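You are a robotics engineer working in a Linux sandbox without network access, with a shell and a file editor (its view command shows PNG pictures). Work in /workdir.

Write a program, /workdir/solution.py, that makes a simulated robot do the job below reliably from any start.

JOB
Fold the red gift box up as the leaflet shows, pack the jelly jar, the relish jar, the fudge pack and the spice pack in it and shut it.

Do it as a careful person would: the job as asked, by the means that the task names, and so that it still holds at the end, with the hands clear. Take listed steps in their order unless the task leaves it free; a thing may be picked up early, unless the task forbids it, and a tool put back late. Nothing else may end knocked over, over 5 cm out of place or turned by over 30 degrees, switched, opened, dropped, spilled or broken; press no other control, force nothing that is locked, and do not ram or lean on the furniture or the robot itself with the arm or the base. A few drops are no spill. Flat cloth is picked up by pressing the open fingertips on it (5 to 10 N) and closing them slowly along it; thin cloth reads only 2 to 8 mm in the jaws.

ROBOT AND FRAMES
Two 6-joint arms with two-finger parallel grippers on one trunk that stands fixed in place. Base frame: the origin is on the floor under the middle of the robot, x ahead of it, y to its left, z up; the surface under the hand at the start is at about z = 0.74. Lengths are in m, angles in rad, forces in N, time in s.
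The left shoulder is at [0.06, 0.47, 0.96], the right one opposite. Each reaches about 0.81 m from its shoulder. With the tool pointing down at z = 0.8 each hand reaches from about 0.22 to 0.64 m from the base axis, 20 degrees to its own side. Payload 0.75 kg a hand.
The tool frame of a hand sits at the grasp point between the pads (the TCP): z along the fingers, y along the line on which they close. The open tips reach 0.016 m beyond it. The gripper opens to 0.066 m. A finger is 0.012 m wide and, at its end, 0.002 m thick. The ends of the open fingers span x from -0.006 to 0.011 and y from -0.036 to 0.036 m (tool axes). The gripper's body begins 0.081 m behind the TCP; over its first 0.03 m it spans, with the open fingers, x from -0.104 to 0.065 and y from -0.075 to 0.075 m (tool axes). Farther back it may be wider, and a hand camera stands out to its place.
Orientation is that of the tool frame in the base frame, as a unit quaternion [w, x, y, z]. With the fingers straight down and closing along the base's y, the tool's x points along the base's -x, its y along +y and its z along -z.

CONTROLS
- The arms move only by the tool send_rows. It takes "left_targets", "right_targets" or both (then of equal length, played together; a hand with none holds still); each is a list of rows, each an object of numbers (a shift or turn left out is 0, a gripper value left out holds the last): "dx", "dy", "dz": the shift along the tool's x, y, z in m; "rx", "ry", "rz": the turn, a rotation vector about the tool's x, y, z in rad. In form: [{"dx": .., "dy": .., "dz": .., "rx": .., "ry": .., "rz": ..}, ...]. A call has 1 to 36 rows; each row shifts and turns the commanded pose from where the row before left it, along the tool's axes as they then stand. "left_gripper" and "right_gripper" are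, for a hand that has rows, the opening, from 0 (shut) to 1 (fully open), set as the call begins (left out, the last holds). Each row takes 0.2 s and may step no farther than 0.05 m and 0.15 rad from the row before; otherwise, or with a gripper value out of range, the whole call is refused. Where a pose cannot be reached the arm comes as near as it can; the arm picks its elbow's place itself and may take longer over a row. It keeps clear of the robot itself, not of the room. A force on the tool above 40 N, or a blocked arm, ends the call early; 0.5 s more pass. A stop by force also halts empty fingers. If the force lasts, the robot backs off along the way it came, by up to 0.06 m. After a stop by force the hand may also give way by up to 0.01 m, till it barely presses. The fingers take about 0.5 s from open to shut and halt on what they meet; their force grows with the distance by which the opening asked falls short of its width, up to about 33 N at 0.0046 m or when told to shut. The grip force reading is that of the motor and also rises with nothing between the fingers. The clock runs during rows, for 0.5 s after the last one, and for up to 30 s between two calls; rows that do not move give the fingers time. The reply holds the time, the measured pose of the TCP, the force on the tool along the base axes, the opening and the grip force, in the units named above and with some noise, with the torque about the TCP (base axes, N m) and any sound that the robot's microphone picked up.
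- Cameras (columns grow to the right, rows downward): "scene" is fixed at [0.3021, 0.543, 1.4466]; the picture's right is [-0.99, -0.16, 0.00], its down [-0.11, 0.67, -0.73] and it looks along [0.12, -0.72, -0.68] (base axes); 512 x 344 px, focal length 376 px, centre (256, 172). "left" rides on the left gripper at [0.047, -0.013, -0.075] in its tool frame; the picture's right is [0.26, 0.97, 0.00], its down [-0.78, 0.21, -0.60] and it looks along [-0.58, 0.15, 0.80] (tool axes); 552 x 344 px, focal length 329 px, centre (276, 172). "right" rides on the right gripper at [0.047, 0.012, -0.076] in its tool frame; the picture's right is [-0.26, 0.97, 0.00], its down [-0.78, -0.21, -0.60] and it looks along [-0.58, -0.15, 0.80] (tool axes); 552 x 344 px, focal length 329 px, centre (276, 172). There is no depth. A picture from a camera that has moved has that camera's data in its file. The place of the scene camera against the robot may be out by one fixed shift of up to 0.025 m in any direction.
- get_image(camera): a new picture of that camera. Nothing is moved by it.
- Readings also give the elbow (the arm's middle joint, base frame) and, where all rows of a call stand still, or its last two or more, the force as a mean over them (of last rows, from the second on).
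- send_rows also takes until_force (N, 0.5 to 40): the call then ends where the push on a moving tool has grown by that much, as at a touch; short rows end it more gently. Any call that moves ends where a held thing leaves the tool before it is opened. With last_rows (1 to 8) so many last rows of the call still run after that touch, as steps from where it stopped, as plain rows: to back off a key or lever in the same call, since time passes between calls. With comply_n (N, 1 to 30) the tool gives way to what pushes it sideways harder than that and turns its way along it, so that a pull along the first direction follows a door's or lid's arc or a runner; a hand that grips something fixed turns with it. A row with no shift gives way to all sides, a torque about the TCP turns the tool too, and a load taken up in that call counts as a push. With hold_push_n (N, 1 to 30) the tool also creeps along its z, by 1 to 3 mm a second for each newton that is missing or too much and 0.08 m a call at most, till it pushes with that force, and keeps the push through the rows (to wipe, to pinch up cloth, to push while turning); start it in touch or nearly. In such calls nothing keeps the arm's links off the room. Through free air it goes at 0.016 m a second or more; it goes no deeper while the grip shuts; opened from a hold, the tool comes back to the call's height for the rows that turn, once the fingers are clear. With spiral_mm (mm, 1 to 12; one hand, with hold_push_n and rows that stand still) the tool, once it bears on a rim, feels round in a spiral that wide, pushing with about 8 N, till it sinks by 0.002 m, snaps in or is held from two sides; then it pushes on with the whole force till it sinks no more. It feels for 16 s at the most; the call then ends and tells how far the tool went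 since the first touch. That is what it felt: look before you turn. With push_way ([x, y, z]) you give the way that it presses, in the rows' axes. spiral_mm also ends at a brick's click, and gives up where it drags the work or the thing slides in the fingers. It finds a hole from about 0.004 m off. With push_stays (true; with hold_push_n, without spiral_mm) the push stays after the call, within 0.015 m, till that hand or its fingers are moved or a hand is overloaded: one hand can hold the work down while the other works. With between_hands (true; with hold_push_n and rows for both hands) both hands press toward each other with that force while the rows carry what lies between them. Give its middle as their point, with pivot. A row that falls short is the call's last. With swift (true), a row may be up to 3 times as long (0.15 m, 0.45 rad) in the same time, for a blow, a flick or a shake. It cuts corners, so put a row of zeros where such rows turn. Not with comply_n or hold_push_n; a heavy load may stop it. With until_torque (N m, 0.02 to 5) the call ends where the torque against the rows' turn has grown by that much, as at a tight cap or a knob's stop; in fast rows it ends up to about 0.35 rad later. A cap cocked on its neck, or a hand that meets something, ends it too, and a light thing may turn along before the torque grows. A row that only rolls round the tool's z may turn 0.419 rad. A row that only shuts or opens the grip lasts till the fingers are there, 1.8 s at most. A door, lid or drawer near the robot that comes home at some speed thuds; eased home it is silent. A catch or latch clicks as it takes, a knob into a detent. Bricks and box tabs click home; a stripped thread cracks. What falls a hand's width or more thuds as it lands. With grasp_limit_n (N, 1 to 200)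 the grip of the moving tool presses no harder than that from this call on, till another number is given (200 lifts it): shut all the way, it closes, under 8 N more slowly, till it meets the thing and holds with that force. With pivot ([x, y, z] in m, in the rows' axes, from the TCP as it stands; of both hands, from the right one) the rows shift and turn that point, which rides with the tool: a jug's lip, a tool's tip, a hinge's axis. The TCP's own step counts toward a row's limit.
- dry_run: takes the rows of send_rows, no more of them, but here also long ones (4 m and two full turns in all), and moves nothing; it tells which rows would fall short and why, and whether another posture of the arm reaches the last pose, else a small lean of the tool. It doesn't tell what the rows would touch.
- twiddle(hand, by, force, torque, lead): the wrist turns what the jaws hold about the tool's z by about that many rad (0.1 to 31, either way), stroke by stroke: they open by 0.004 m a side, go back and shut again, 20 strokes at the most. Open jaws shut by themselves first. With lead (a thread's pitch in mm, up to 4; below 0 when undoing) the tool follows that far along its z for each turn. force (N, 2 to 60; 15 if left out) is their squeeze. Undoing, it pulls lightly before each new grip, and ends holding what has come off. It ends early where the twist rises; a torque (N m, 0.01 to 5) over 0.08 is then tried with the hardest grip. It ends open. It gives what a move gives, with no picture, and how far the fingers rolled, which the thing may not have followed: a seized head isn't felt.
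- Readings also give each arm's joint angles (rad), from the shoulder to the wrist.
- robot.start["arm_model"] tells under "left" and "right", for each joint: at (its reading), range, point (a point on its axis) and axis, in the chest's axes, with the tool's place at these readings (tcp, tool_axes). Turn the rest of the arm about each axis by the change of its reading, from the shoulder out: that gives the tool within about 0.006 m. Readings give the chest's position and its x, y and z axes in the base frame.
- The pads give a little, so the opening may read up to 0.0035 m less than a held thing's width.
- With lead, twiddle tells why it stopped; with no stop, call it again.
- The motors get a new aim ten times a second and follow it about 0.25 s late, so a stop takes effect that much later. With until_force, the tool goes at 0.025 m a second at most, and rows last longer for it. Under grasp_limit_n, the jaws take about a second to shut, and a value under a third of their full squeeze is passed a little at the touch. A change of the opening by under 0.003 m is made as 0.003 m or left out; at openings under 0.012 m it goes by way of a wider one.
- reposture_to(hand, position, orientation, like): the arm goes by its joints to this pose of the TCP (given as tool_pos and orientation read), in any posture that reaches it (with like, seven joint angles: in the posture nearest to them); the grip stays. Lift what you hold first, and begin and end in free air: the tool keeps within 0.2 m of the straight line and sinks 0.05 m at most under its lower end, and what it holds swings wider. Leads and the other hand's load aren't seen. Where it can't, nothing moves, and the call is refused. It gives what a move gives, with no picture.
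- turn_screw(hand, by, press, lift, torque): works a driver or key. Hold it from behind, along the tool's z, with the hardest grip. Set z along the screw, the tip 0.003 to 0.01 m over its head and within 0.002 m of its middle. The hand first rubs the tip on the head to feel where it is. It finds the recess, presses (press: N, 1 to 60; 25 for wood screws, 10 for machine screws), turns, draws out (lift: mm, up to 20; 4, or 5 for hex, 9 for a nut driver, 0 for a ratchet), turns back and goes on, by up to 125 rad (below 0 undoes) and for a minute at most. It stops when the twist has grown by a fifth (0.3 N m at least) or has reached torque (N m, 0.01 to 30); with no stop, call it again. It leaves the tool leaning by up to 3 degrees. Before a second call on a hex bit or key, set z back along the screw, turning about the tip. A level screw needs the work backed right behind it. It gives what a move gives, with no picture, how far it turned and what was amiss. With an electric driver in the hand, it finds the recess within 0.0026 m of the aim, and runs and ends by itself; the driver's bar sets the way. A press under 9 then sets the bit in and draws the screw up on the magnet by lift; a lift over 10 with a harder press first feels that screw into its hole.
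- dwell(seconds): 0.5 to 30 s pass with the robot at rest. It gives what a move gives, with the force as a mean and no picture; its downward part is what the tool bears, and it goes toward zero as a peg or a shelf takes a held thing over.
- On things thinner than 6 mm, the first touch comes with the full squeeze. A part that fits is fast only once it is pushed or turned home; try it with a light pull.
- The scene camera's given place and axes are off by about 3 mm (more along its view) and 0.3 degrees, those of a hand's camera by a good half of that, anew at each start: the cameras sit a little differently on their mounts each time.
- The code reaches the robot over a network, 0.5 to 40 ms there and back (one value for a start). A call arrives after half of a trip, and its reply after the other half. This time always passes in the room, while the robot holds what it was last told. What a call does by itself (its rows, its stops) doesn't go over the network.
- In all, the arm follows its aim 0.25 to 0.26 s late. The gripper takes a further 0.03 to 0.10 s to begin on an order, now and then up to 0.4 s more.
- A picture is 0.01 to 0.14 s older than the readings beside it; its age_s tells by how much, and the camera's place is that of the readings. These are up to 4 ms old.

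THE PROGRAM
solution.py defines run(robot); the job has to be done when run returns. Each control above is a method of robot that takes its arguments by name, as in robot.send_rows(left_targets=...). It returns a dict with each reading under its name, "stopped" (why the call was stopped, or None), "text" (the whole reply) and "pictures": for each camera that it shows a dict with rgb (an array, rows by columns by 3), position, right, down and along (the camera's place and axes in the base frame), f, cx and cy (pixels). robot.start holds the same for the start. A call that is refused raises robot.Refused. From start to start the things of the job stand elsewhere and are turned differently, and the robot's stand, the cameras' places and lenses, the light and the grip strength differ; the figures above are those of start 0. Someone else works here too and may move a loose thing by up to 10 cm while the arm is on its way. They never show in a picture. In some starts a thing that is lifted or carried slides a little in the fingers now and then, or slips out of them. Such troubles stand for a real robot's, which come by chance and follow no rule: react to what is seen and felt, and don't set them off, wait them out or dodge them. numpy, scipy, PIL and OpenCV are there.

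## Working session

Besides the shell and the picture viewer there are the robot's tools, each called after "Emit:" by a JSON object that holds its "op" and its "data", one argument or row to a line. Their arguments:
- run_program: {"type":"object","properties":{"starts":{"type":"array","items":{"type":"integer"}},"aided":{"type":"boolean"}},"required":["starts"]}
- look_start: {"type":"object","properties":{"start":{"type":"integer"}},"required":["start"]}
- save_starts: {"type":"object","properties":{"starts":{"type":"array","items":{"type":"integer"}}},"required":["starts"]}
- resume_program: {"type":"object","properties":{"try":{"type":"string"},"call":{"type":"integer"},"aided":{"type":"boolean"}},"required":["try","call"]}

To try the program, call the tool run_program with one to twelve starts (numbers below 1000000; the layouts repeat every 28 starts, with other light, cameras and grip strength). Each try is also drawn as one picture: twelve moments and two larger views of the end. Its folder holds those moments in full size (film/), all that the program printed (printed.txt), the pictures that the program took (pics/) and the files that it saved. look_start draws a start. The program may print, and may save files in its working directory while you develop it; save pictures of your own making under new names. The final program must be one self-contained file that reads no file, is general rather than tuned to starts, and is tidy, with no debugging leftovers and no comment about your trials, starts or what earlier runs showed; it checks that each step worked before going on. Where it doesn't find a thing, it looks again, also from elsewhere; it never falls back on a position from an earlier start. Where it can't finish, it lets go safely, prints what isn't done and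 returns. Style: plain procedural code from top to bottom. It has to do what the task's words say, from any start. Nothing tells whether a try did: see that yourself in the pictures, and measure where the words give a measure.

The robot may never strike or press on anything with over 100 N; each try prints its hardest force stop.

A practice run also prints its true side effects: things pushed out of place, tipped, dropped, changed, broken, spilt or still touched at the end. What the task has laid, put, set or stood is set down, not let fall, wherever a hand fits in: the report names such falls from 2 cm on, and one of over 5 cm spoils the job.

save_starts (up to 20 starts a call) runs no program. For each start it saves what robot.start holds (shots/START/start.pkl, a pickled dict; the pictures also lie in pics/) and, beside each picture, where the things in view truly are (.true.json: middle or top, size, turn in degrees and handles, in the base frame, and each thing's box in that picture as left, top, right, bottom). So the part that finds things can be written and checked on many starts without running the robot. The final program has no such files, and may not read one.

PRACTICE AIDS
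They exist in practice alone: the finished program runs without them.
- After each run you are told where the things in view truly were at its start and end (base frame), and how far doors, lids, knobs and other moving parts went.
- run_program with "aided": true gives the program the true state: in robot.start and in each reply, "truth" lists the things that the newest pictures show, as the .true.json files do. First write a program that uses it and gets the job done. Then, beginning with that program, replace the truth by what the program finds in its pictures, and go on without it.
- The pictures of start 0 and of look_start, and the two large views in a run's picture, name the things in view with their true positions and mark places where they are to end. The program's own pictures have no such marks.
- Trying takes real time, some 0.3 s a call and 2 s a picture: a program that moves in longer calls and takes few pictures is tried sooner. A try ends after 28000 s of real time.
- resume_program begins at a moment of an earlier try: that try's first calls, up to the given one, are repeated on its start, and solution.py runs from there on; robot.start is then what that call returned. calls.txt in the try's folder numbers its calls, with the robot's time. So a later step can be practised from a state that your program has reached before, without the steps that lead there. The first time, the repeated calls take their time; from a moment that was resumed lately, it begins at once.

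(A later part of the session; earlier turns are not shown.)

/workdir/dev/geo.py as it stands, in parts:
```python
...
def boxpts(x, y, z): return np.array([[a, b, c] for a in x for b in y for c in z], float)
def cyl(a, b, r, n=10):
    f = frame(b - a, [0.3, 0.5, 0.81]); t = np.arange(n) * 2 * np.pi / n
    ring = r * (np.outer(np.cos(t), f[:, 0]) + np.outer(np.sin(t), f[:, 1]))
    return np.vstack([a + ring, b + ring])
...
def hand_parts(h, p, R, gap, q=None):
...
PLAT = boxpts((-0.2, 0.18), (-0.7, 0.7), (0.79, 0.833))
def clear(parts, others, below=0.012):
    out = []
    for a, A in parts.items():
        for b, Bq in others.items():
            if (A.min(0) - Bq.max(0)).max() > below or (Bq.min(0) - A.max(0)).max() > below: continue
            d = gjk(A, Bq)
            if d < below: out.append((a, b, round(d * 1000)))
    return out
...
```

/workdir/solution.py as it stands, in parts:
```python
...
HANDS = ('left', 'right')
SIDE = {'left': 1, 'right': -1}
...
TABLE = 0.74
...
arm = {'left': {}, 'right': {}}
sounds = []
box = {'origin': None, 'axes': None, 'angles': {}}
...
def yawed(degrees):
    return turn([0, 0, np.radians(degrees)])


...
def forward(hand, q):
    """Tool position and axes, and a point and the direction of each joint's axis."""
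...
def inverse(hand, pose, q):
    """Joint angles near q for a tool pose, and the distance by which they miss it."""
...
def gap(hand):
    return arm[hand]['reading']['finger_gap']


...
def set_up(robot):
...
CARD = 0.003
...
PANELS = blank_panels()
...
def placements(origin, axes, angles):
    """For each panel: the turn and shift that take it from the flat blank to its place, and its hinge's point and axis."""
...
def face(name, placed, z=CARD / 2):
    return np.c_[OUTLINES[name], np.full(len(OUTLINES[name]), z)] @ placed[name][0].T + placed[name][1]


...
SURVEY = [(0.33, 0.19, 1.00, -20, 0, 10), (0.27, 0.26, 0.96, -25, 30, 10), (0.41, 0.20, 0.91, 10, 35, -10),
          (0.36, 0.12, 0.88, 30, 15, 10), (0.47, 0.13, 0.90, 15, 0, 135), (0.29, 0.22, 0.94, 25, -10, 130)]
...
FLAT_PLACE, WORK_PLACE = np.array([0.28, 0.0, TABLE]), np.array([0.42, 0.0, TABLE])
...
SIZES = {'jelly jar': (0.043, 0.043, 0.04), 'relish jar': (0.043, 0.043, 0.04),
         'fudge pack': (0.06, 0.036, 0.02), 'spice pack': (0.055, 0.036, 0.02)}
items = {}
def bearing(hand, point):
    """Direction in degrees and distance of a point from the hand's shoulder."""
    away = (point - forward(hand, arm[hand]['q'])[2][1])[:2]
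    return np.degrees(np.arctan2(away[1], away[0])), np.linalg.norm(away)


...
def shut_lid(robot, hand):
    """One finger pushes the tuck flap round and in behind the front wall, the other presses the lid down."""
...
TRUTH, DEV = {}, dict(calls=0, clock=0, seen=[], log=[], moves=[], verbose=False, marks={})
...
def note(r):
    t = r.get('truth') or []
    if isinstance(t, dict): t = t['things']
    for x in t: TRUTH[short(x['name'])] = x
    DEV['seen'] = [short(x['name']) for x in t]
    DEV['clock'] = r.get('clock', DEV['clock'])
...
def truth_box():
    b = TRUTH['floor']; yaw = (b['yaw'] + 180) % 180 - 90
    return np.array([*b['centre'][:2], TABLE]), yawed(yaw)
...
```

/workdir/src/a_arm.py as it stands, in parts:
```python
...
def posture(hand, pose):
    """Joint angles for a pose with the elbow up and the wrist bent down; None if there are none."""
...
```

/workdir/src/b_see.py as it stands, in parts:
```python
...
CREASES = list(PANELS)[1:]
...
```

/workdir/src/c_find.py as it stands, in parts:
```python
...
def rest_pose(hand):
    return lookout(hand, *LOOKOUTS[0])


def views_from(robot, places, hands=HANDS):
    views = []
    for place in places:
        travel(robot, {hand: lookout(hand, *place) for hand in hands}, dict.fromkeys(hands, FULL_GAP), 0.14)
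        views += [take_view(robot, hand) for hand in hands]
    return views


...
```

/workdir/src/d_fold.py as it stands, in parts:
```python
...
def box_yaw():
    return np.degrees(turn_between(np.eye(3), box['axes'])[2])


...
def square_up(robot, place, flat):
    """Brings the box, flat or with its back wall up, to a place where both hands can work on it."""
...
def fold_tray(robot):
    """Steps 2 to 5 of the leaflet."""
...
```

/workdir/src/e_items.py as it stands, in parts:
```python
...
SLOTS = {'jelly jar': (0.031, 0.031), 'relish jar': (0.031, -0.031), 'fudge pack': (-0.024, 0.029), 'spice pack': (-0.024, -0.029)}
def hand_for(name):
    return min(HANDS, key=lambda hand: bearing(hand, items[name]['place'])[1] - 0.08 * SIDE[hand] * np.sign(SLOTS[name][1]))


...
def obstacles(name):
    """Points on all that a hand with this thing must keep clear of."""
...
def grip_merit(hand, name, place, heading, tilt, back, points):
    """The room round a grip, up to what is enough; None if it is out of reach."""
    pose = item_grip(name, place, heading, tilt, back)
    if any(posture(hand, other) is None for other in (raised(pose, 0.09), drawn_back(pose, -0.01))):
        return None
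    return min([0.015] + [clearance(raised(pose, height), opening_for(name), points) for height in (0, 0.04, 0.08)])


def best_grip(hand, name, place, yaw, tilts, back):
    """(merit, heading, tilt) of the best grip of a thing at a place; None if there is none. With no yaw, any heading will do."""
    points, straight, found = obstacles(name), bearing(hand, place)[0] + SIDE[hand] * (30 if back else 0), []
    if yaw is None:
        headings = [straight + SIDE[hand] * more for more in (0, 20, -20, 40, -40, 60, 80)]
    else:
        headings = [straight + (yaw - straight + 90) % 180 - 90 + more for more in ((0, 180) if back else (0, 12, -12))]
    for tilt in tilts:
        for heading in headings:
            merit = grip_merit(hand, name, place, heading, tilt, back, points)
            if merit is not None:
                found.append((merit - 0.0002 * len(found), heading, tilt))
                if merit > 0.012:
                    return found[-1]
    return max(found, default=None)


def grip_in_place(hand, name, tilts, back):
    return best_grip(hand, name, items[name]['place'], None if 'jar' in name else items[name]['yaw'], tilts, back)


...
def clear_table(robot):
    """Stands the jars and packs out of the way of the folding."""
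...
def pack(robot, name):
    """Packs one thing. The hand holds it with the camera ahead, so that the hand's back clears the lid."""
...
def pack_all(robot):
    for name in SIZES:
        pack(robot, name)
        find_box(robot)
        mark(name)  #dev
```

```bash
cd /workdir; cat src/z_dev.py; echo ------; cat dev/mk.py; echo ------; cat dev/mock.py; echo -----; cat dev/rep.py; echo ----; cat /tmp/t2.py
```

```text
# ================= development wrapper
import pickle, base64, time, copy
np.set_printoptions(precision=4, suppress=True, linewidth=200)
TRUTH, DEV = {}, dict(calls=0, clock=0, seen=[], log=[], moves=[], verbose=False, marks={})
SHORT = {'red gift box': 'floor', 'front wall': 'front', 'back wall': 'back', 'tuck flap': 'tuck'}
def short(n):
    n = n.replace('red gift box ', ''); n = SHORT.get(n, n)
    return n.replace('outer wall', 'outer').replace('inner wall', 'inner').replace('wall top', 'top').replace('lid wing', 'wing')
def note(r):
    t = r.get('truth') or []
    if isinstance(t, dict): t = t['things']
    for x in t: TRUTH[short(x['name'])] = x
    DEV['seen'] = [short(x['name']) for x in t]
    DEV['clock'] = r.get('clock', DEV['clock'])
class Spy:
    def __init__(self, robot):
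        self.robot = robot; self.start = robot.start; self.Refused = robot.Refused; note(robot.start)
    def __getattr__(self, name):
        def call(**k):
            r = getattr(self.robot, name)(**k); DEV['calls'] += 1; note(r)
            if name == 'get_image':
                DEV['log'].append(dict(n=DEV['calls'], cam=k['camera'], pic=r['pictures'][k['camera']], arm=copy.deepcopy(arm), box=copy.deepcopy(box), truth=copy.deepcopy(TRUTH), seen=list(DEV['seen'])))
            else:
                DEV['moves'].append(dict(n=DEV['calls'], r={a: b for a, b in r.items() if a not in ('pictures', 'truth', 'text')}, cmd={h: copy.deepcopy(arm[h]['command']) for h in HANDS}, goal={h: copy.deepcopy(arm[h]['goal']) for h in HANDS}, way={h: arm[h]['way'].copy() for h in HANDS}, off={h: arm[h]['offsets'].copy() for h in HANDS}))
                extra = [l for l in r['text'].split('\n') if not l.startswith(('left_', 'right_', 'chest', 'clock', 'left joints', 'right joints', 'stops so far'))]
                if extra and name != 'dwell': print('   ! call', DEV['calls'], str(extra)[:170])
            return r
        return call
def state():
    b = TRUTH.get('floor')
    s = ' '.join('%s=%.0f%s' % (''.join(w[0] for w in n.split()) if ' ' in n else n, TRUTH[n]['now'], '' if n in DEV['seen'] else '?') for n in PANELS if n in TRUTH and abs(TRUTH[n].get('now', 0)) > 1.5 and not (abs(TRUTH[n]['now'] - 90) < 2.6 and n.split()[-1] in ('ear', 'outer', 'front', 'back')) and not (n.split()[-1] in ('top', 'inner') and box['angles'].get('left outer', 0) > 85))
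    return s + (' | %.0f %.0f %.0f y%.0f t%s%s' % (*np.array(b['centre']) * 1000, b['yaw'] + 90, b['tilt'], '' if 'floor' in DEV['seen'] else '?') if b else '')
def say(label, hand=None, finger=0.0):
    print('%d %.0fs' % (DEV['calls'], DEV['clock']), label, *([np.round(tip_in_box(hand, finger) * 1000, 1), 'g%.1f' % (gap(hand) * 1000), np.round(arm[hand]['reading']['wrist_force'])] if hand else []), state())
def truth_box():
    b = TRUTH['floor']; yaw = (b['yaw'] + 180) % 180 - 90
    return np.array([*b['centre'][:2], TABLE]), yawed(yaw)
def cheat():
    o, B = truth_box(); d, turned = DEV['bias']
    box.update(origin=o + d, axes=turned @ B, angles={n: TRUTH[n].get('now', 0) for n in PANELS if n in TRUTH})
def mark(name):
    DEV['marks'][name] = dict(calls=DEV['calls'], arm=copy.deepcopy(arm), box=copy.deepcopy(box), truth=copy.deepcopy(TRUTH), bias=DEV.get('bias'), more=copy.deepcopy(globals().get('items')))
    say('== ' + name)
def restore(blob, start):
    m = min(pickle.loads(base64.b64decode(blob)), key=lambda m: sum(np.abs(np.array(m['arm'][h]['reading']['joint angles']) - start[h + '_joint angles']).sum() for h in HANDS if h + '_joint angles' in start)); arm.update(m['arm']); box.update(m['box']); DEV.update(calls=m['calls'], bias=m['bias'])
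    for k, v in m['truth'].items(): TRUTH.setdefault(k, v)
    if m['more']: items.update(m['more'])
def need(name, least):
    if name in DEV['seen'] and TRUTH[name]['now'] < least: raise Stuck('%s at %.0f' % (name, TRUTH[name]['now']))
def moving(f): pass
def snap(robot, *cams):
    for c in cams: robot.get_image(camera=c)
def dev_survey(robot):
    set_up(robot); t = time.process_time()
    views, shares = survey(robot); o, B = truth_box()
    DEV['bias'] = box['origin'] - o, box['axes'] @ B.T
    print('cal', np.round(shares, 2), 'bias', np.round(DEV['bias'][0] * 1000, 1), np.degrees(turn_between(B, box['axes'])[2]).round(2), 'cpu %.1f' % (time.process_time() - t))
    for h in HANDS: print('   ', np.round(arm[h]['offsets'][JOINTS] * 1000), np.round(arm[h]['mount'] * 1000, 1))
    return views
def run(robot):
    robot = Spy(robot)
    try:
        if RESUME: restore(RESUME, robot.start)
        experiment(robot)
    except Stuck as e:
        print('STUCK', e)
    finally:
        pickle.dump(DEV['marks'], open('marks.pkl', 'wb')); pickle.dump(DEV['moves'], open('moves.pkl', 'wb'))
        for l in DEV['log']: l['pic'] = dict(l['pic'], rgb=cv2.imencode('.png', l['pic']['rgb'])[1])
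        pickle.dump(DEV['log'], open('log.pkl', 'wb'))
def find_items(robot):
    for name in SIZES:
        t = TRUTH[name]; p = np.array([*t['centre'][:2], TABLE]) + DEV['bias'][0]
        items.setdefault(name, {'hand': 'left' if (box['axes'].T @ (p - box['origin']))[1] > 0 else 'right'}).update(place=p, yaw=t['yaw'])
def touching(*names): pass
------
import sys, glob, pickle, base64
# mk.py experiment.py [mark run ...]
src=''.join(open(f).read() for f in sorted(glob.glob('/workdir/src/*.py')))+'\n'+open('/workdir/dev/'+sys.argv[1]).read()
blob=None
if len(sys.argv)>2:
    ms=[]
    for pre in sys.argv[3:]:
        for d in sorted(glob.glob(f'/workdir/runs/{pre}*')):
            m=pickle.load(open(d+'/marks.pkl','rb')).get(sys.argv[2])
            if m: ms.append(m); print('resume',d.split('/')[-1],m['calls'])
    blob=base64.b64encode(pickle.dumps(ms)).decode()
open('/workdir/solution.py','w').write(src+'\nRESUME = %r\nFROM = %r\n'%(blob,sys.argv[2] if blob else None))
------
"""Offline dry run of solution.py: checks reach, joint steps and clearances (hands, table, platform, box at box['angles'])."""
import sys, json, pickle, numpy as np
G={}; exec(open('/workdir/solution.py').read(),G); globals().update({k:v for k,v in G.items() if not k.startswith('__')})
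frame=axes_from
exec(open('/workdir/dev/geo.py').read())
def parts(h,pose=None,g=None,q=None):
    out=hand_parts(h,*(pose or arm[h]['goal']),gap(h) if g is None else g)
    pts=forward(h,arm[h]['q'] if q is None else q)[2]; out['fore']=cyl(pts[2],pts[4],0.035); out['upper']=cyl(pts[1],pts[2],0.045); return out
def panels(angles=None):
    pl=placements(box['origin'],box['axes'],box['angles'] if angles is None else angles)
    return {n:np.vstack([face(n,pl,0),face(n,pl,CARD)]) for n in PANELS}
def show(scenes,eyes=((-.25,-.45,.45),(0.0,0,.75),(.05,.6,.25))):
    rows=[np.hstack([draw(s,box['origin']+e,box['origin']+[0.03,0,.06],size=(480,340),f=620) for e in eyes]) for s in scenes]
    Image.fromarray(np.vstack(rows)).save('/workdir/v/a.png')
def scene(angles=None): return [(panels(angles),(220,60,50)),(parts('left'),(90,130,200)),(parts('right'),(90,180,110)),({'p':PLAT},(150,150,150))]
M=dict(time=0,last=None,scenes=[])
def warn(*a):
    key=str([x for x in a if isinstance(x,str)])
    if key!=M['last']: print('   ?',*a)
    M['last']=key; M['n']=M.get('n',0)+1
    if M['n']>60: sys.exit()
def fake_drive(robot,paths,gaps=None,pushes=None,**o):
    n=max(len(p) for p in paths.values()); M['time']+=0.2*n+0.5
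    for h in gaps or {}: arm[h]['reading']['finger_gap']=gaps[h]
    worst={}
    for i in range(n):
        for h,ps in paths.items():
            pose=ps[min(i,len(ps)-1)]; q,miss=inverse(h,pose,arm[h]['q'])
            if miss>0.001: warn('unreachable',h,pose[0],round(miss,4),q)
            if np.abs(q-arm[h]['q']).max()>0.4: warn('jump',h,q,arm[h]['q'])
            if abs(q[5])<0.25: worst[(h,'q5','')]=min(worst.get((h,'q5',''),(99,)),(round(abs(q[5])*100),i))
            low,high=np.array(arm[h]['model']['range']).T; mg=np.minimum(q-low,high-q); mg[2]=9
            if mg.min()<0.15: worst[(h,'lim%d'%mg.argmin(),'')]=min(worst.get((h,'lim%d'%mg.argmin(),''),(99,)),(round(mg.min()*100),i))
            arm[h].update(q=q,goal=pose); arm[h]['reading'].update({'joint angles':q,'tool_pos':forward(h,q)[0],'wrist_force':[0,0,20]})
        P={h:parts(h) for h in HANDS}; found=[('hands',)+c for c in clear(P['left'],P['right'],0.015)]
        for h in paths:
            found+=[(h,)+c for c in clear(P[h],{'plat':PLAT},0.012)]
            found+=[(h,k,'table',round((v[:,2].min()-TABLE)*1000)) for k,v in P[h].items() if k[:2] not in('f+','f-') and v[:,2].min()<TABLE+0.008]
            found+=[(h,)+c for c in clear({k:v for k,v in P[h].items() if k[:2] not in('f+','f-')},panels(M['angles'](i/max(n-1,1)) if M.get('angles') else None),0.008)]
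        if M.get('skip') is not None:
            for h in paths: found+=[(h,)+c for c in clear({k:v for k,v in P[h].items() if k[:2] in('f+','f-')},{k:v for k,v in panels(M['angles'](i/max(n-1,1)) if M.get('angles') else None).items() if k not in M['skip']},0.006)]
        for f in found: worst[f[:3]]=min(worst.get(f[:3],(99,)),(f[3],i))
    M['angles']=None
    if worst: print('   ? %d rows'%n,'; '.join('%s %s/%s %d@%d'%(*k,*v) for k,v in worst.items()))
    return True
class Fake:
    def __init__(s): s.start=pickle.load(open('/workdir/shots/0/start.pkl','rb'))
    def dwell(s,seconds): M['time']+=seconds; return {}
    def get_image(s,camera): return {}
robot=Fake(); set_up(robot); G['drive']=drive=fake_drive; G['cheat']=lambda:None; G['anchor']=lambda h:None; G['moving']=lambda f:M.update(angles=f); G['say']=lambda l,*a:print('%.0fs'%M['time'],l); G['mark']=G['say']; G['touching']=lambda *n:M.update(skip=n); sounds.append('click')
box.update(origin=np.array([0.28,0,TABLE]),axes=np.eye(3))
def near(P,Q,below=0.03):
    c=clear(P,Q,below); return min([(x[2],x[0],x[1]) for x in c]+[(round(below*1000),'','')])
def judge(h,pose,g,angles,skip=(),more=(),q=None):
    """(clearance mm, what, q5, joint margin, q) of a static pose; fingers may touch the panels in skip"""
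    q=posture(h,pose) if q is None else inverse(h,pose,q)[0]
    if q is None or inverse(h,pose,q)[1]>0.001: return None
    P=parts(h,pose,g,q); B=panels(angles); body={k:v for k,v in P.items() if k[:2] not in('f+','f-')}; F={k:v for k,v in P.items() if k not in body}
    c=[near(body,B),near(F,{k:v for k,v in B.items() if k not in skip}),near(P,{'plat':PLAT}),min((round((v[:,2].min()-TABLE)*1000),k,'table') for k,v in body.items())]+[near(P,m) for m in more]
    low,high=np.array(arm[h]['model']['range']).T
    return min(c),round(q[5],2),round(np.minimum(q-low,high-q)[JOINTS].min(),2),q
-----
"""Replays logged pictures through the vision code."""
import sys,glob,pickle,copy,time,numpy as np,cv2
from PIL import Image
np.set_printoptions(precision=2,suppress=True,linewidth=200)
exec(''.join(open(f).read() for f in sorted(glob.glob('/workdir/src/*.py'))))
class Rep:
    def __init__(s,run):
        s.d=sorted(glob.glob('/workdir/runs/'+run))[-1]; s.n=int(s.d.split('start')[-1]); s.L=pickle.load(open(s.d+'/log.pkl','rb'))
        f=s.d+'/start.pkl'; s.start=pickle.load(open(f if glob.glob(f) else '/workdir/shots/%d/start.pkl'%s.n,'rb')); s.i=0; s.keep=False
    def get_image(s,camera=None):
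        l=s.L[s.i]; s.i+=1; assert camera==l['cam'],(camera,l['cam'])
        for h in HANDS:
            arm[h]['reading']=copy.deepcopy(l['arm'][h]['reading'])
        TRUTH.update(l['truth']); DEV['seen']=l['seen']
        return {'pictures':{camera:dict(l['pic'],rgb=cv2.imdecode(l['pic']['rgb'],1))}}
    def view(s,i): s.i=i; return take_view(s,s.L[i]['cam'])
    def survey(s):
        global drive,swing,anchor
        drive=lambda *a,**k:True; swing=lambda *a:[]; anchor=lambda h:None
        set_up(s); learn_wood(s); scene_error[:]=0; s.i=0
        views,share=survey(s); o,B=truth_box(); DEV['bias']=box['origin']-o,box['axes']@B.T
        return views,share
def err():
    o,B=truth_box(); d,t=DEV['bias']
    return np.r_[(box['origin']-o-d)[:2]*1000,np.degrees(turn_between(t@B,box['axes'])[2])]
def overlay(view,placed=None):
    im=np.uint8(255*(np.clip(view['rgb'],0,255)/255)**.7); im[view['clear']<.5]//=2; im[view['clear']<.5,2]+=60
    pts,px,nr,pn=rim(view,placed or box_panels())
    for x,y in px: im[int(round(y)),int(round(x))]=(0,255,255)
    return cv2.copyMakeBorder(im,0,0,0,552-im.shape[1],cv2.BORDER_CONSTANT)
def sheet(ims,cols=3,f='a'):
    ims=ims+[ims[0]*0]*(-len(ims)%cols); Image.fromarray(np.vstack([np.hstack(ims[i:i+cols]) for i in range(0,len(ims),cols)])).save('/workdir/v/%s.png'%f)
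----
exec(open('/workdir/dev/mock.py').read())
box.update(origin=np.array([0.43,0,TABLE]))
A={'front':88,'back':90}; A.update({h+n:90 for h in HANDS for n in(' outer',' top',' inner',' front ear',' back ear')}); box['angles']=A
G['find_items']=lambda r:None
for n,h,p in (('jelly jar','left',(.6,.3)),('relish jar','right',(.6,-.3)),('fudge pack','left',(.595,.2)),('spice pack','right',(.595,-.2))): items[n]=dict(hand=h,place=np.array([*p,TABLE]),yaw=-27*SIDE[h])
for h in HANDS: arm[h]['goal']=rest_pose(h); arm[h]['q']=posture(h,arm[h]['goal'])
G['experiment'](robot,sys.argv[1] if len(sys.argv)>1 else 'left')
```

```bash
cd /workdir; cat > dev/mock2.py <<'EOF'
"""Offline dry run of the whole dev solution on a layout: reach, joint steps, clearances."""
import sys, json, pickle, numpy as np
exec(open('/workdir/solution.py').read())
frame=axes_from
exec(open('/workdir/dev/geo.py').read())
N=int(sys.argv[1]); WHAT=sys.argv[2] if len(sys.argv)>2 else 'all'
def parts(h):
    o=hand_parts(h,*arm[h]['goal'],gap(h))
    pts=forward(h,arm[h]['q'])[2]; o['fore']=cyl(pts[2],pts[4],0.035); o['upper']=cyl(pts[1],pts[2],0.045); return o
def panels(angles=None):
    pl=placements(box['origin'],box['axes'],box['angles'] if angles is None else angles)
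    return {n:np.vstack([face(n,pl,0),face(n,pl,CARD)]) for n in PANELS}
def item_hulls():
    o={}
    for n,it in items.items():
        if n==M.get('held'): continue
        s=SIZES[n]
        o[n]=cyl(it['place'],it['place']+[0,0,s[2]],s[0]/2) if 'jar' in n else boxpts((-s[0]/2,s[0]/2),(-s[1]/2,s[1]/2),(0,s[2]))@yawed(it['yaw']).T+it['place']
    return o
M=dict(time=0,last=None)
def drive(robot,paths,gaps=None,pushes=None,**o):
    n=max(len(p) for p in paths.values()); M['time']+=0.2*n+0.5; who=[f.name for f in traceback.extract_stack()[-5:-1]]
    for h in gaps or {}:
        arm[h]['reading']['finger_gap']=gaps[h]
        if gaps[h]==0 and who[-2]=='pick': M['held']=M['name']; M['hh']=h; arm[h]['reading']['finger_gap']=SIZES[M['name']][1]
        if gaps[h]==0 and who[-2]=='pinch': arm[h]['reading']['finger_gap']=0.002
        if who[-2]=='set_down':
            p,R=arm[h]['goal']; items[M['held']]=dict(place=np.r_[(p+R@PAD)[:2],TABLE],yaw=np.degrees(np.arctan2(R[1,1],R[0,1]))+90); M['held']=None
    if who[-2]=='roll_side': sounds.append('click')
    worst={}
    def w(k,v): worst[k]=min(worst.get(k,(999,)),v)
    for i in range(n):
        for h,ps in paths.items():
            pose=ps[min(i,len(ps)-1)]; q,miss=inverse(h,pose,arm[h]['q'])
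            if miss>0.001: w((h,'UNREACHABLE',''),(-round(miss*1000),i))
            if np.abs(q-arm[h]['q']).max()>0.45: w((h,'JUMP',''),(-round(np.abs(q-arm[h]['q']).max()*100),i))
            if abs(q[5])<0.15: w((h,'q5',''),(round(abs(q[5])*100),i))
            low,high=np.array(arm[h]['model']['range']).T; mg=np.minimum(q-low,high-q); mg[2]=9
            if mg.min()<0.1: w((h,'lim%d'%mg.argmin(),''),(round(mg.min()*100),i))
            arm[h].update(q=q,goal=pose); arm[h]['reading'].update({'joint angles':q,'tool_pos':forward(h,q)[0],'wrist_force':[0,0,20]})
        P={h:parts(h) for h in HANDS}; found=[('hands',)+c for c in clear(P['left'],P['right'],0.012)]
        B=panels(M['angles'](i/max(n-1,1)) if M.get('angles') else None); I=item_hulls()
        for h in paths:
            body={k:v for k,v in P[h].items() if k[:2] not in('f+','f-')}
            found+=[(h,)+c for c in clear(P[h],{'plat':PLAT},0.008)]
            found+=[(h,k,'table',round((v[:,2].min()-TABLE)*1000)) for k,v in body.items() if v[:,2].min()<TABLE+0.006]
            found+=[(h,)+c for c in clear(P[h] if 'travel' in who or M.get('stage') else body,B,0.005)]
            found+=[(h,)+c for c in clear(P[h],I,0.003)]
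            if M.get('held') and h==M['hh']:
                p,R=arm[h]['goal']; c=p+R@PAD; s=SIZES[M['held']]; c=c-[0,0,0.022 if 'jar' in M['held'] else 0.013]
                H={'held':cyl(c,c+[0,0,s[2]],s[0]/2) if 'jar' in M['held'] else boxpts((-s[0]/2,s[0]/2),(-s[1]/2,s[1]/2),(0,s[2]))@yawed(np.degrees(np.arctan2(R[1,1],R[0,1]))+90).T+c}
                found+=[(h,)+c for c in clear(H,{**I,**{k:v for k,v in B.items() if k!='floor'}},0.004)]
        for f in found: w(f[:3],(f[3],i))
    M['angles']=None
    if worst: print('   ? %s %d rows'%('>'.join(x for x in who if x not in('<lambda>','g','move')),n),'; '.join('%s %s/%s %d@%d'%(k[0][0],abbr(k[1]),abbr(k[2]),*v) for k,v in worst.items()))
    return True
class Fake:
    Refused=KeyboardInterrupt
    def __init__(s): s.start=pickle.load(open('/workdir/shots/%d/start.pkl'%N,'rb'))
    def dwell(s,seconds): M['time']+=seconds; return {}
robot=Fake(); set_up(robot)
anchor=lambda h:None; moving=lambda f:M.update(angles=f); snap=lambda *a:None; take_view=lambda *a:None; measure=lambda *a:1
true_pose=lambda h:arm[h]['goal']
def say(l,*a):
    if 'took' in l or 'drew' in l or 'sought' in l: print('%.0fs'%M['time'],l,a)
def mark(l): print('%.0fs =='%M['time'],l)
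def look(robot,hands,*d):
    if 'front' in d and box['angles'].get('front')==12: box['angles']['front']=26
    for h in HANDS:
        if h+' inner' in d and box['angles'].get(h+' inner')==7: box['angles'][h+' inner']=25
    for n in CREASES: box['angles'].setdefault(n,0)
    return box['angles']
def find_box(robot,*d): views_from(robot,LOOKOUTS[:1]); return look(robot,[],*d)
def see_item(robot,hand,name,around,span=0): M['name']=name; return dict(items[name]) if span==0 else None
def seek_item(robot,name):
    views_from(robot,LOOKOUTS[:1]); h=hand_for(name); items[name]['place']=items[name]['place']-0.055*yawed(bearing(h,items[name]['place'])[0])[:,0]
t=json.load(open('/workdir/shots/%d/pics/000_scene.true.json'%N)); t=t['things'] if isinstance(t,dict) else t
for c in ('left','right'):
    u=json.load(open('/workdir/shots/%d/pics/000_%s.true.json'%(N,c))); t+=u['things'] if isinstance(u,dict) else u
note({'truth':t})
for n in SIZES:
    if n in TRUTH: items[n]=dict(place=np.r_[TRUTH[n]['centre'][:2],TABLE],yaw=TRUTH[n]['yaw'])
o,B=truth_box(); box.update(origin=o,axes=B,angles=dict.fromkeys(CREASES,0))
for h in HANDS:
    used=max([0.235]+[SIDE[h]*i['place'][1] for i in items.values()]); table[h]=used,(used+0.035 if h=='right' and N in(6,8,10,12,13,19,24) else 0.45)
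table['leaflet']=np.array([[1.1,0,TABLE]])
print('start',N,np.round(o[:2],3),round(box_yaw()),*['%s %.2f %.2f'%(n[:3],*i['place'][:2]) for n,i in items.items()])
try:
    views_from(robot,SURVEY if WHAT=='all' else SURVEY[-1:]); mark('survey')
    M['stage']=1; clear_table(robot); M['stage']=0; print('parked',*['%s %.2f %.2f %.0f'%(n[:3],*i['place'][:2],i['yaw']) for n,i in items.items()])
    if WHAT=='all': fold_tray(robot)
    else:
        find_box(robot); square_up(robot,FLAT_PLACE,True)
        box['origin']=np.array([0.43,0,TABLE]); box['angles'].update({'front':89,'back':90,**{h+n:90 for h in HANDS for n in(' outer',' top',' inner',' front ear',' back ear')}})
    M['stage']=1; pack_all(robot); M['stage']=0
    if WHAT=='all': shut_lid(robot)
except Stuck as e: print('STUCK',e)
mark('end')
EOF
nproc; time python3 dev/mock2.py 3 all 2>&1 | cut -c1-260 | tail -80
```

```text
2
start 3 [ 0.305 -0.045] -6 jel 0.42 0.24 rel 0.46 -0.27 fud 0.57 0.19 spi 0.55 -0.25
19s == survey
25s   took fudge pack ('left',)
42s   took spice pack ('right',)
56s   took relish jar ('right',)
71s   took jelly jar ('left',)
parked jel 0.50 0.34 163 rel 0.50 -0.34 197 fud 0.59 0.24 157 spi 0.59 -0.27 201
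   ? fold_tray>fold_back_wall>take_back_ear 29 rows l lim6/ 7@25
154s == back
   ? fold_tray>square_up>drag 5 rows l block/lw 5@4; r block/rw 5@4
165s == work
224s == front
298s == lears
364s == rears
392s == router
   ? hold_back>take_hold>pinch 7 rows l rail/lw 2@6
   ? hold_back>take_hold>pinch 3 rows l rail/lw 2@0
   ? fold_tray>hold_back 6 rows l rail/lw 2@0
409s == held
   ? fold_tray>roll_side 2 rows r block/rw 5@1
   ? fold_tray>roll_side 2 rows r block/rw 5@0
427s == right
   ? fold_tray>let_go 2 rows l rail/lw 2@0
   ? fold_tray>let_go 6 rows l rail/lw 2@0
   ? raise_side>lift_side>prise 5 rows r block/lid 3@0; r block/rw 3@0
   ? raise_side>lift_side>prise 11 rows r block/lid 3@0; r block/rw 3@0
   ? raise_side>lift_side>prise 6 rows r block/lid 3@0; r block/rw 3@0
460s == louter
   ? fold_tray>roll_side 2 rows l block/lw 3@1
   ? fold_tray>roll_side 2 rows l block/lid 3@1; l block/lw 2@0
   ? fold_tray>roll_side 2 rows l block/lid 3@0; l block/lw 3@0
   ? fold_tray>roll_side 4 rows l block/lid 3@0; l block/lw 3@0
   ? fold_tray>roll_side 4 rows l block/lid 3@0; l block/lw 3@0
   ? fold_tray>roll_side 3 rows l block/lid 3@0; l block/lw 3@0
   ? fold_tray>roll_side 6 rows l block/lid 3@0; l block/lw 3@0
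   ? fold_tray>roll_side 3 rows l block/lid 3@0; l block/lw 3@0
   ? fold_tray>let_go 2 rows l block/lid 3@0; l block/lw 3@0
   ? fold_tray>let_go 5 rows l block/lid 3@0; l block/lw 3@0
   ? fold_tray>let_go 2 rows r block/lid 3@0; r block/rw 3@0
   ? fold_tray>let_go 5 rows r block/lid 3@0; r block/rw 3@0
496s   took jelly jar ('left',)
515s == jelly jar
525s   took relish jar ('right',)
543s == relish jar
551s   took fudge pack ('left',)
567s   took fudge pack ('left',)
582s   took fudge pack ('left',)
596s   took fudge pack ('left',)
611s   took fudge pack ('left',)
626s   took fudge pack ('left',)
641s   took fudge pack ('left',)
STUCK the fudge pack cannot be packed
648s == end
real	0m9.171s
user	0m9.141s
sys	0m0.103s
```

```bash
cd /workdir; cat > /tmp/t3.py <<'EOF'
import sys; sys.argv=['x','3','items']
exec(open('/workdir/dev/mock2.py').read().split('try:\n    views_from')[0])
box.update(origin=np.array([0.43,0,TABLE]),axes=np.eye(3)); box['angles'].update({'front':89,'back':90,**{h+n:90 for h in HANDS for n in(' outer',' top',' inner',' front ear',' back ear')}})
for n in ('jelly jar','relish jar'): items[n]['place']=box['origin']+[*SLOTS[n],0]
name='fudge pack'; hand='left'; arm[hand]['q']=posture(hand,rest_pose(hand))
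pts=obstacles(name)
for spot in ([0.38,0.215],[0.40,0.24],[0.44,0.25],[0.48,0.27],[0.59,0.24]):
    spot=np.array([*spot,TABLE]); print(spot,bearing(hand,spot))
    print('  back',[(h,(lambda m:m and round(m*1000))(grip_merit(hand,name,spot,h,4,180,pts))) for h in range(-120,121,15)])
    print('  fore',[(h,(lambda m:m and round(m*1000))(grip_merit(hand,name,spot,h,12,0,pts))) for h in range(-120,121,15)])
print(arm[hand]['model']['range'])
EOF
python3 /tmp/t3.py; sed -n 1,200p old/src6/e_items.py | grep -n "def pack" -A45 | head -90
```

```text
start 3 [ 0.305 -0.045] -6 jel 0.42 0.24 rel 0.46 -0.27 fud 0.57 0.19 spi 0.55 -0.25
[0.38  0.215 0.74 ] (np.float64(-38.550465296157725), np.float64(0.4091760012512953))
  back [(-120, 15), (-105, 15), (-90, 15), (-75, 15), (-60, 15), (-45, 15), (-30, 15), (-15, 15), (0, 15), (15, 15), (30, 15), (45, 15), (60, 15), (75, 15), (90, 15), (105, 15), (120, 15)]
  fore [(-120, 15), (-105, 15), (-90, 15), (-75, 15), (-60, 15), (-45, 15), (-30, 15), (-15, 15), (0, 15), (15, 15), (30, 15), (45, 15), (60, 15), (75, 15), (90, 15), (105, 15), (120, 15)]
[0.4  0.24 0.74] (np.float64(-34.07719528013073), np.float64(0.41048751503547587))
  back [(-120, 15), (-105, 15), (-90, 15), (-75, 15), (-60, 15), (-45, 15), (-30, None), (-15, 15), (0, 15), (15, 15), (30, 15), (45, 15), (60, 15), (75, 15), (90, 15), (105, 15), (120, 9)]
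  fore [(-120, 15), (-105, 15), (-90, 15), (-75, 15), (-60, 15), (-45, 15), (-30, 15), (-15, 15), (0, 15), (15, 15), (30, 15), (45, 15), (60, 15), (75, 15), (90, 15), (105, 15), (120, 15)]
[0.44 0.25 0.74] (np.float64(-30.068582821862446), np.float64(0.43908996800200295))
  back [(-120, 15), (-105, 15), (-90, 15), (-75, 15), (-60, 15), (-45, 15), (-30, None), (-15, 15), (0, 15), (15, 15), (30, 15), (45, 15), (60, 15), (75, 15), (90, 15), (105, 0), (120, -3)]
  fore [(-120, 15), (-105, 15), (-90, 15), (-75, 15), (-60, 15), (-45, 15), (-30, 15), (-15, 15), (0, 15), (15, 15), (30, 15), (45, 15), (60, 15), (75, 15), (90, 15), (105, 15), (120, 15)]
[0.48 0.27 0.74] (np.float64(-25.46334506187161), np.float64(0.46518813398452025))
  back [(-120, 15), (-105, 15), (-90, 15), (-75, 15), (-60, 15), (-45, 15), (-30, None), (-15, 15), (0, 15), (15, 15), (30, 15), (45, 15), (60, 15), (75, 15), (90, 3), (105, 3), (120, 15)]
  fore [(-120, 15), (-105, 15), (-90, 15), (-75, 15), (-60, 15), (-45, 15), (-30, 15), (-15, 15), (0, 15), (15, 15), (30, 15), (45, 15), (60, 15), (75, 15), (90, 15), (105, 15), (120, 15)]
[0.59 0.24 0.74] (np.float64(-23.45902408146156), np.float64(0.5777542730261715))
  back [(-120, 15), (-105, 15), (-90, 15), (-75, 15), (-60, 15), (-45, 15), (-30, 15), (-15, 15), (0, 15), (15, 15), (30, 13), (45, 11), (60, 8), (75, 15), (90, 15), (105, 15), (120, 15)]
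  fore [(-120, 15), (-105, 15), (-90, 15), (-75, 15), (-60, 15), (-45, 15), (-30, 15), (-15, 15), (0, 15), (15, 15), (30, 15), (45, 15), (60, 15), (75, 15), (90, None), (105, None), (120, None)]
[[-3.05433, 3.05433], [-1.81514, 1.22173], [0.0, 0.0], [0.03491, 3.10669], [-3.05433, 3.05433], [-1.8326, 2.19911], [-3.05433, 3.05433]]
64:def packing_grip(hand, name, place, heading):
65-    """The pose that holds a thing standing at a place, with the camera ahead so that the hand's back clears the lid."""
66-    if 'jar' in name:
67-        return place + [0, 0, 0.029], yawed(heading) @ lean(hand, 28, 0, 180)
68-    return place + [0, 0, 0.021], yawed(heading) @ lean(hand, 4, 0, 180)
69-
70-
71:def pack(robot, name):
72-    hand = items[name]['hand']
73-    for _ in range(2):
74-        place = items[name]['place']
75-        start = packing_grip(hand, name, place, along_item(name, bearing(hand, place)[0] + SIDE[hand] * (25 if 'jar' in name else 90)))
76-        if within_reach(hand, start):
77-            break
78-        shift_item(robot, name, np.array([0.42, SIDE[hand] * 0.26, TABLE]))
79-        snap(robot, 'scene'); find_items(robot)
80-    u, w = PACKING[name]
81-    box_heading = np.degrees(turn_between(np.eye(3), box['axes'])[2])
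82-    end = packing_grip(hand, name, box['origin'] + box_way(hand, [u, w, CARD]), box_heading + SIDE[hand] * 4 * ('jar' in name))
83-    touching('floor')
84-    travel(robot, {hand: raised(start, 0.05)}, {hand: FULL_GAP}, 0.13)
85-    snap(robot, hand)
86-    move(robot, hand, [start, start], step=0.015)
87-    move(robot, hand, [start] * 5, 0, grasp_limit_n=15)
88-    say('  took ' + name, hand)
89-    above = raised(end, 0.085)
90-    beside = shifted(above, box_way(hand, [-0.02, 0.15, 0]))
91-    move(robot, hand, [raised(start, 0.085)], step=0.02)
92-    drive(robot, {hand: swing(hand, beside)})
93-    move(robot, hand, [shifted(above, box_way(hand, [-0.01, 0, 0])), above], step=0.025)
94-    snap(robot, hand)
95-    move(robot, hand, [raised(end, 0.012)], step=0.015)
96-    move(robot, hand, [end, end], step=0.004)
97-    say('  down', hand)
98-    move(robot, hand, [end] * 3, gap(hand) + 0.008, grasp_limit_n=200)
99-    move(robot, hand, [above], step=0.015)
100-    snap(robot, hand, 'scene')
101-    say('  left it ' + str(TRUTH.get(name, {}).get('centre')), hand)
102-    travel(robot, {hand: rest_pose(hand)}, height=0.13)
```

```bash
cd /workdir; cat > /tmp/t3.py <<'EOF'
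import sys; sys.argv=['x','3','items']
exec(open('/workdir/dev/mock2.py').read().split('try:\n    views_from')[0])
box.update(origin=np.array([0.43,0,TABLE]),axes=np.eye(3)); box['angles'].update({'front':89,'back':90,**{h+n:90 for h in HANDS for n in(' outer',' top',' inner',' front ear',' back ear')}})
for n in ('jelly jar','relish jar'): items[n]['place']=box['origin']+[*SLOTS[n],0]
name='fudge pack'; hand='left'; arm[hand]['q']=posture(hand,rest_pose(hand))
items[name]=dict(place=np.array([0.59,0.24,TABLE]),yaw=157)
print(grip_in_place(hand,name,[4],180))
_p=put_in
def put_in(*a): print('put in',a[1:]); _p(*a); print(items[name])
pack(robot,name)
EOF
python3 /tmp/t3.py 2>&1 | tail -20
```

```text
start 3 [ 0.305 -0.045] -6 jel 0.42 0.24 rel 0.46 -0.27 fud 0.57 0.19 spi 0.55 -0.25
None
   ? shift_item>pick>by_side>travel 8 rows l JUMP/ -90@0
8s   took fudge pack ('left',)
24s   took fudge pack ('left',)
put in ('left', 'fudge pack', 4)
   ? put_in>put_in>set_down 5 rows l held/jj 4@3
   ? put_in>put_in>set_down 5 rows l held/jj 4@0
{'place': array([0.406, 0.029, 0.74 ]), 'yaw': np.float64(0.0)}
```

```bash
cd /workdir; python3 - <<'EOF'
import re
p='/workdir/src/e_items.py'; s=open(p).read()
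s=s.replace("bearing(hand, place)[0] + SIDE[hand] * (30 if back else 0), []","bearing(hand, place)[0] + SIDE[hand] * 25, []")
open(p,'w').write(s)
EOF
python3 dev/mk.py dev; sed -i 's/^try:\n    views_from/&/' dev/mock2.py; cat > /tmp/t3.py <<'EOF'
import sys; sys.argv=['x','3','all']
s=open('/workdir/dev/mock2.py').read()
a,b=s.split('try:\n    views_from'); exec(a)
_g=grip_in_place
def grip_in_place(*a): r=_g(*a); print('grip',a,items[a[1]],r); return r
exec('try:\n    views_from'+b)
EOF
python3 /tmp/t3.py 2>&1 | sed -n '/== relish jar/,$p' | cut -c1-250
```

```text
543s == relish jar
grip ('left', 'fudge pack', [4], 180) {'place': array([0.59, 0.24, 0.74]), 'yaw': np.float64(181.54097591853844)} (0.015, np.float64(1.540975918538436), 4)
554s   took fudge pack ('left',)
   ? pack>put_in>set_down 5 rows l held/jj 4@3
   ? pack>put_in>set_down 5 rows l held/jj 4@0; l f+/floor 5@3; l f-/floor 5@3
   ? pack>put_in>set_down 3 rows l f+/floor 5@0; l f-/floor 5@0
573s == fudge pack
grip ('right', 'spice pack', [4], 180) {'place': array([ 0.59, -0.27,  0.74]), 'yaw': np.float64(175.67442476087388)} (0.015, np.float64(-4.32557523912611), 4)
584s   took spice pack ('right',)
   ? pack>put_in>set_down 5 rows r f+/floor 5@3; r f-/floor 5@3
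   ? pack>put_in>set_down 3 rows r f+/floor 5@0; r f-/floor 5@0
603s == spice pack
679s == wings
703s == creased
742s == end
```

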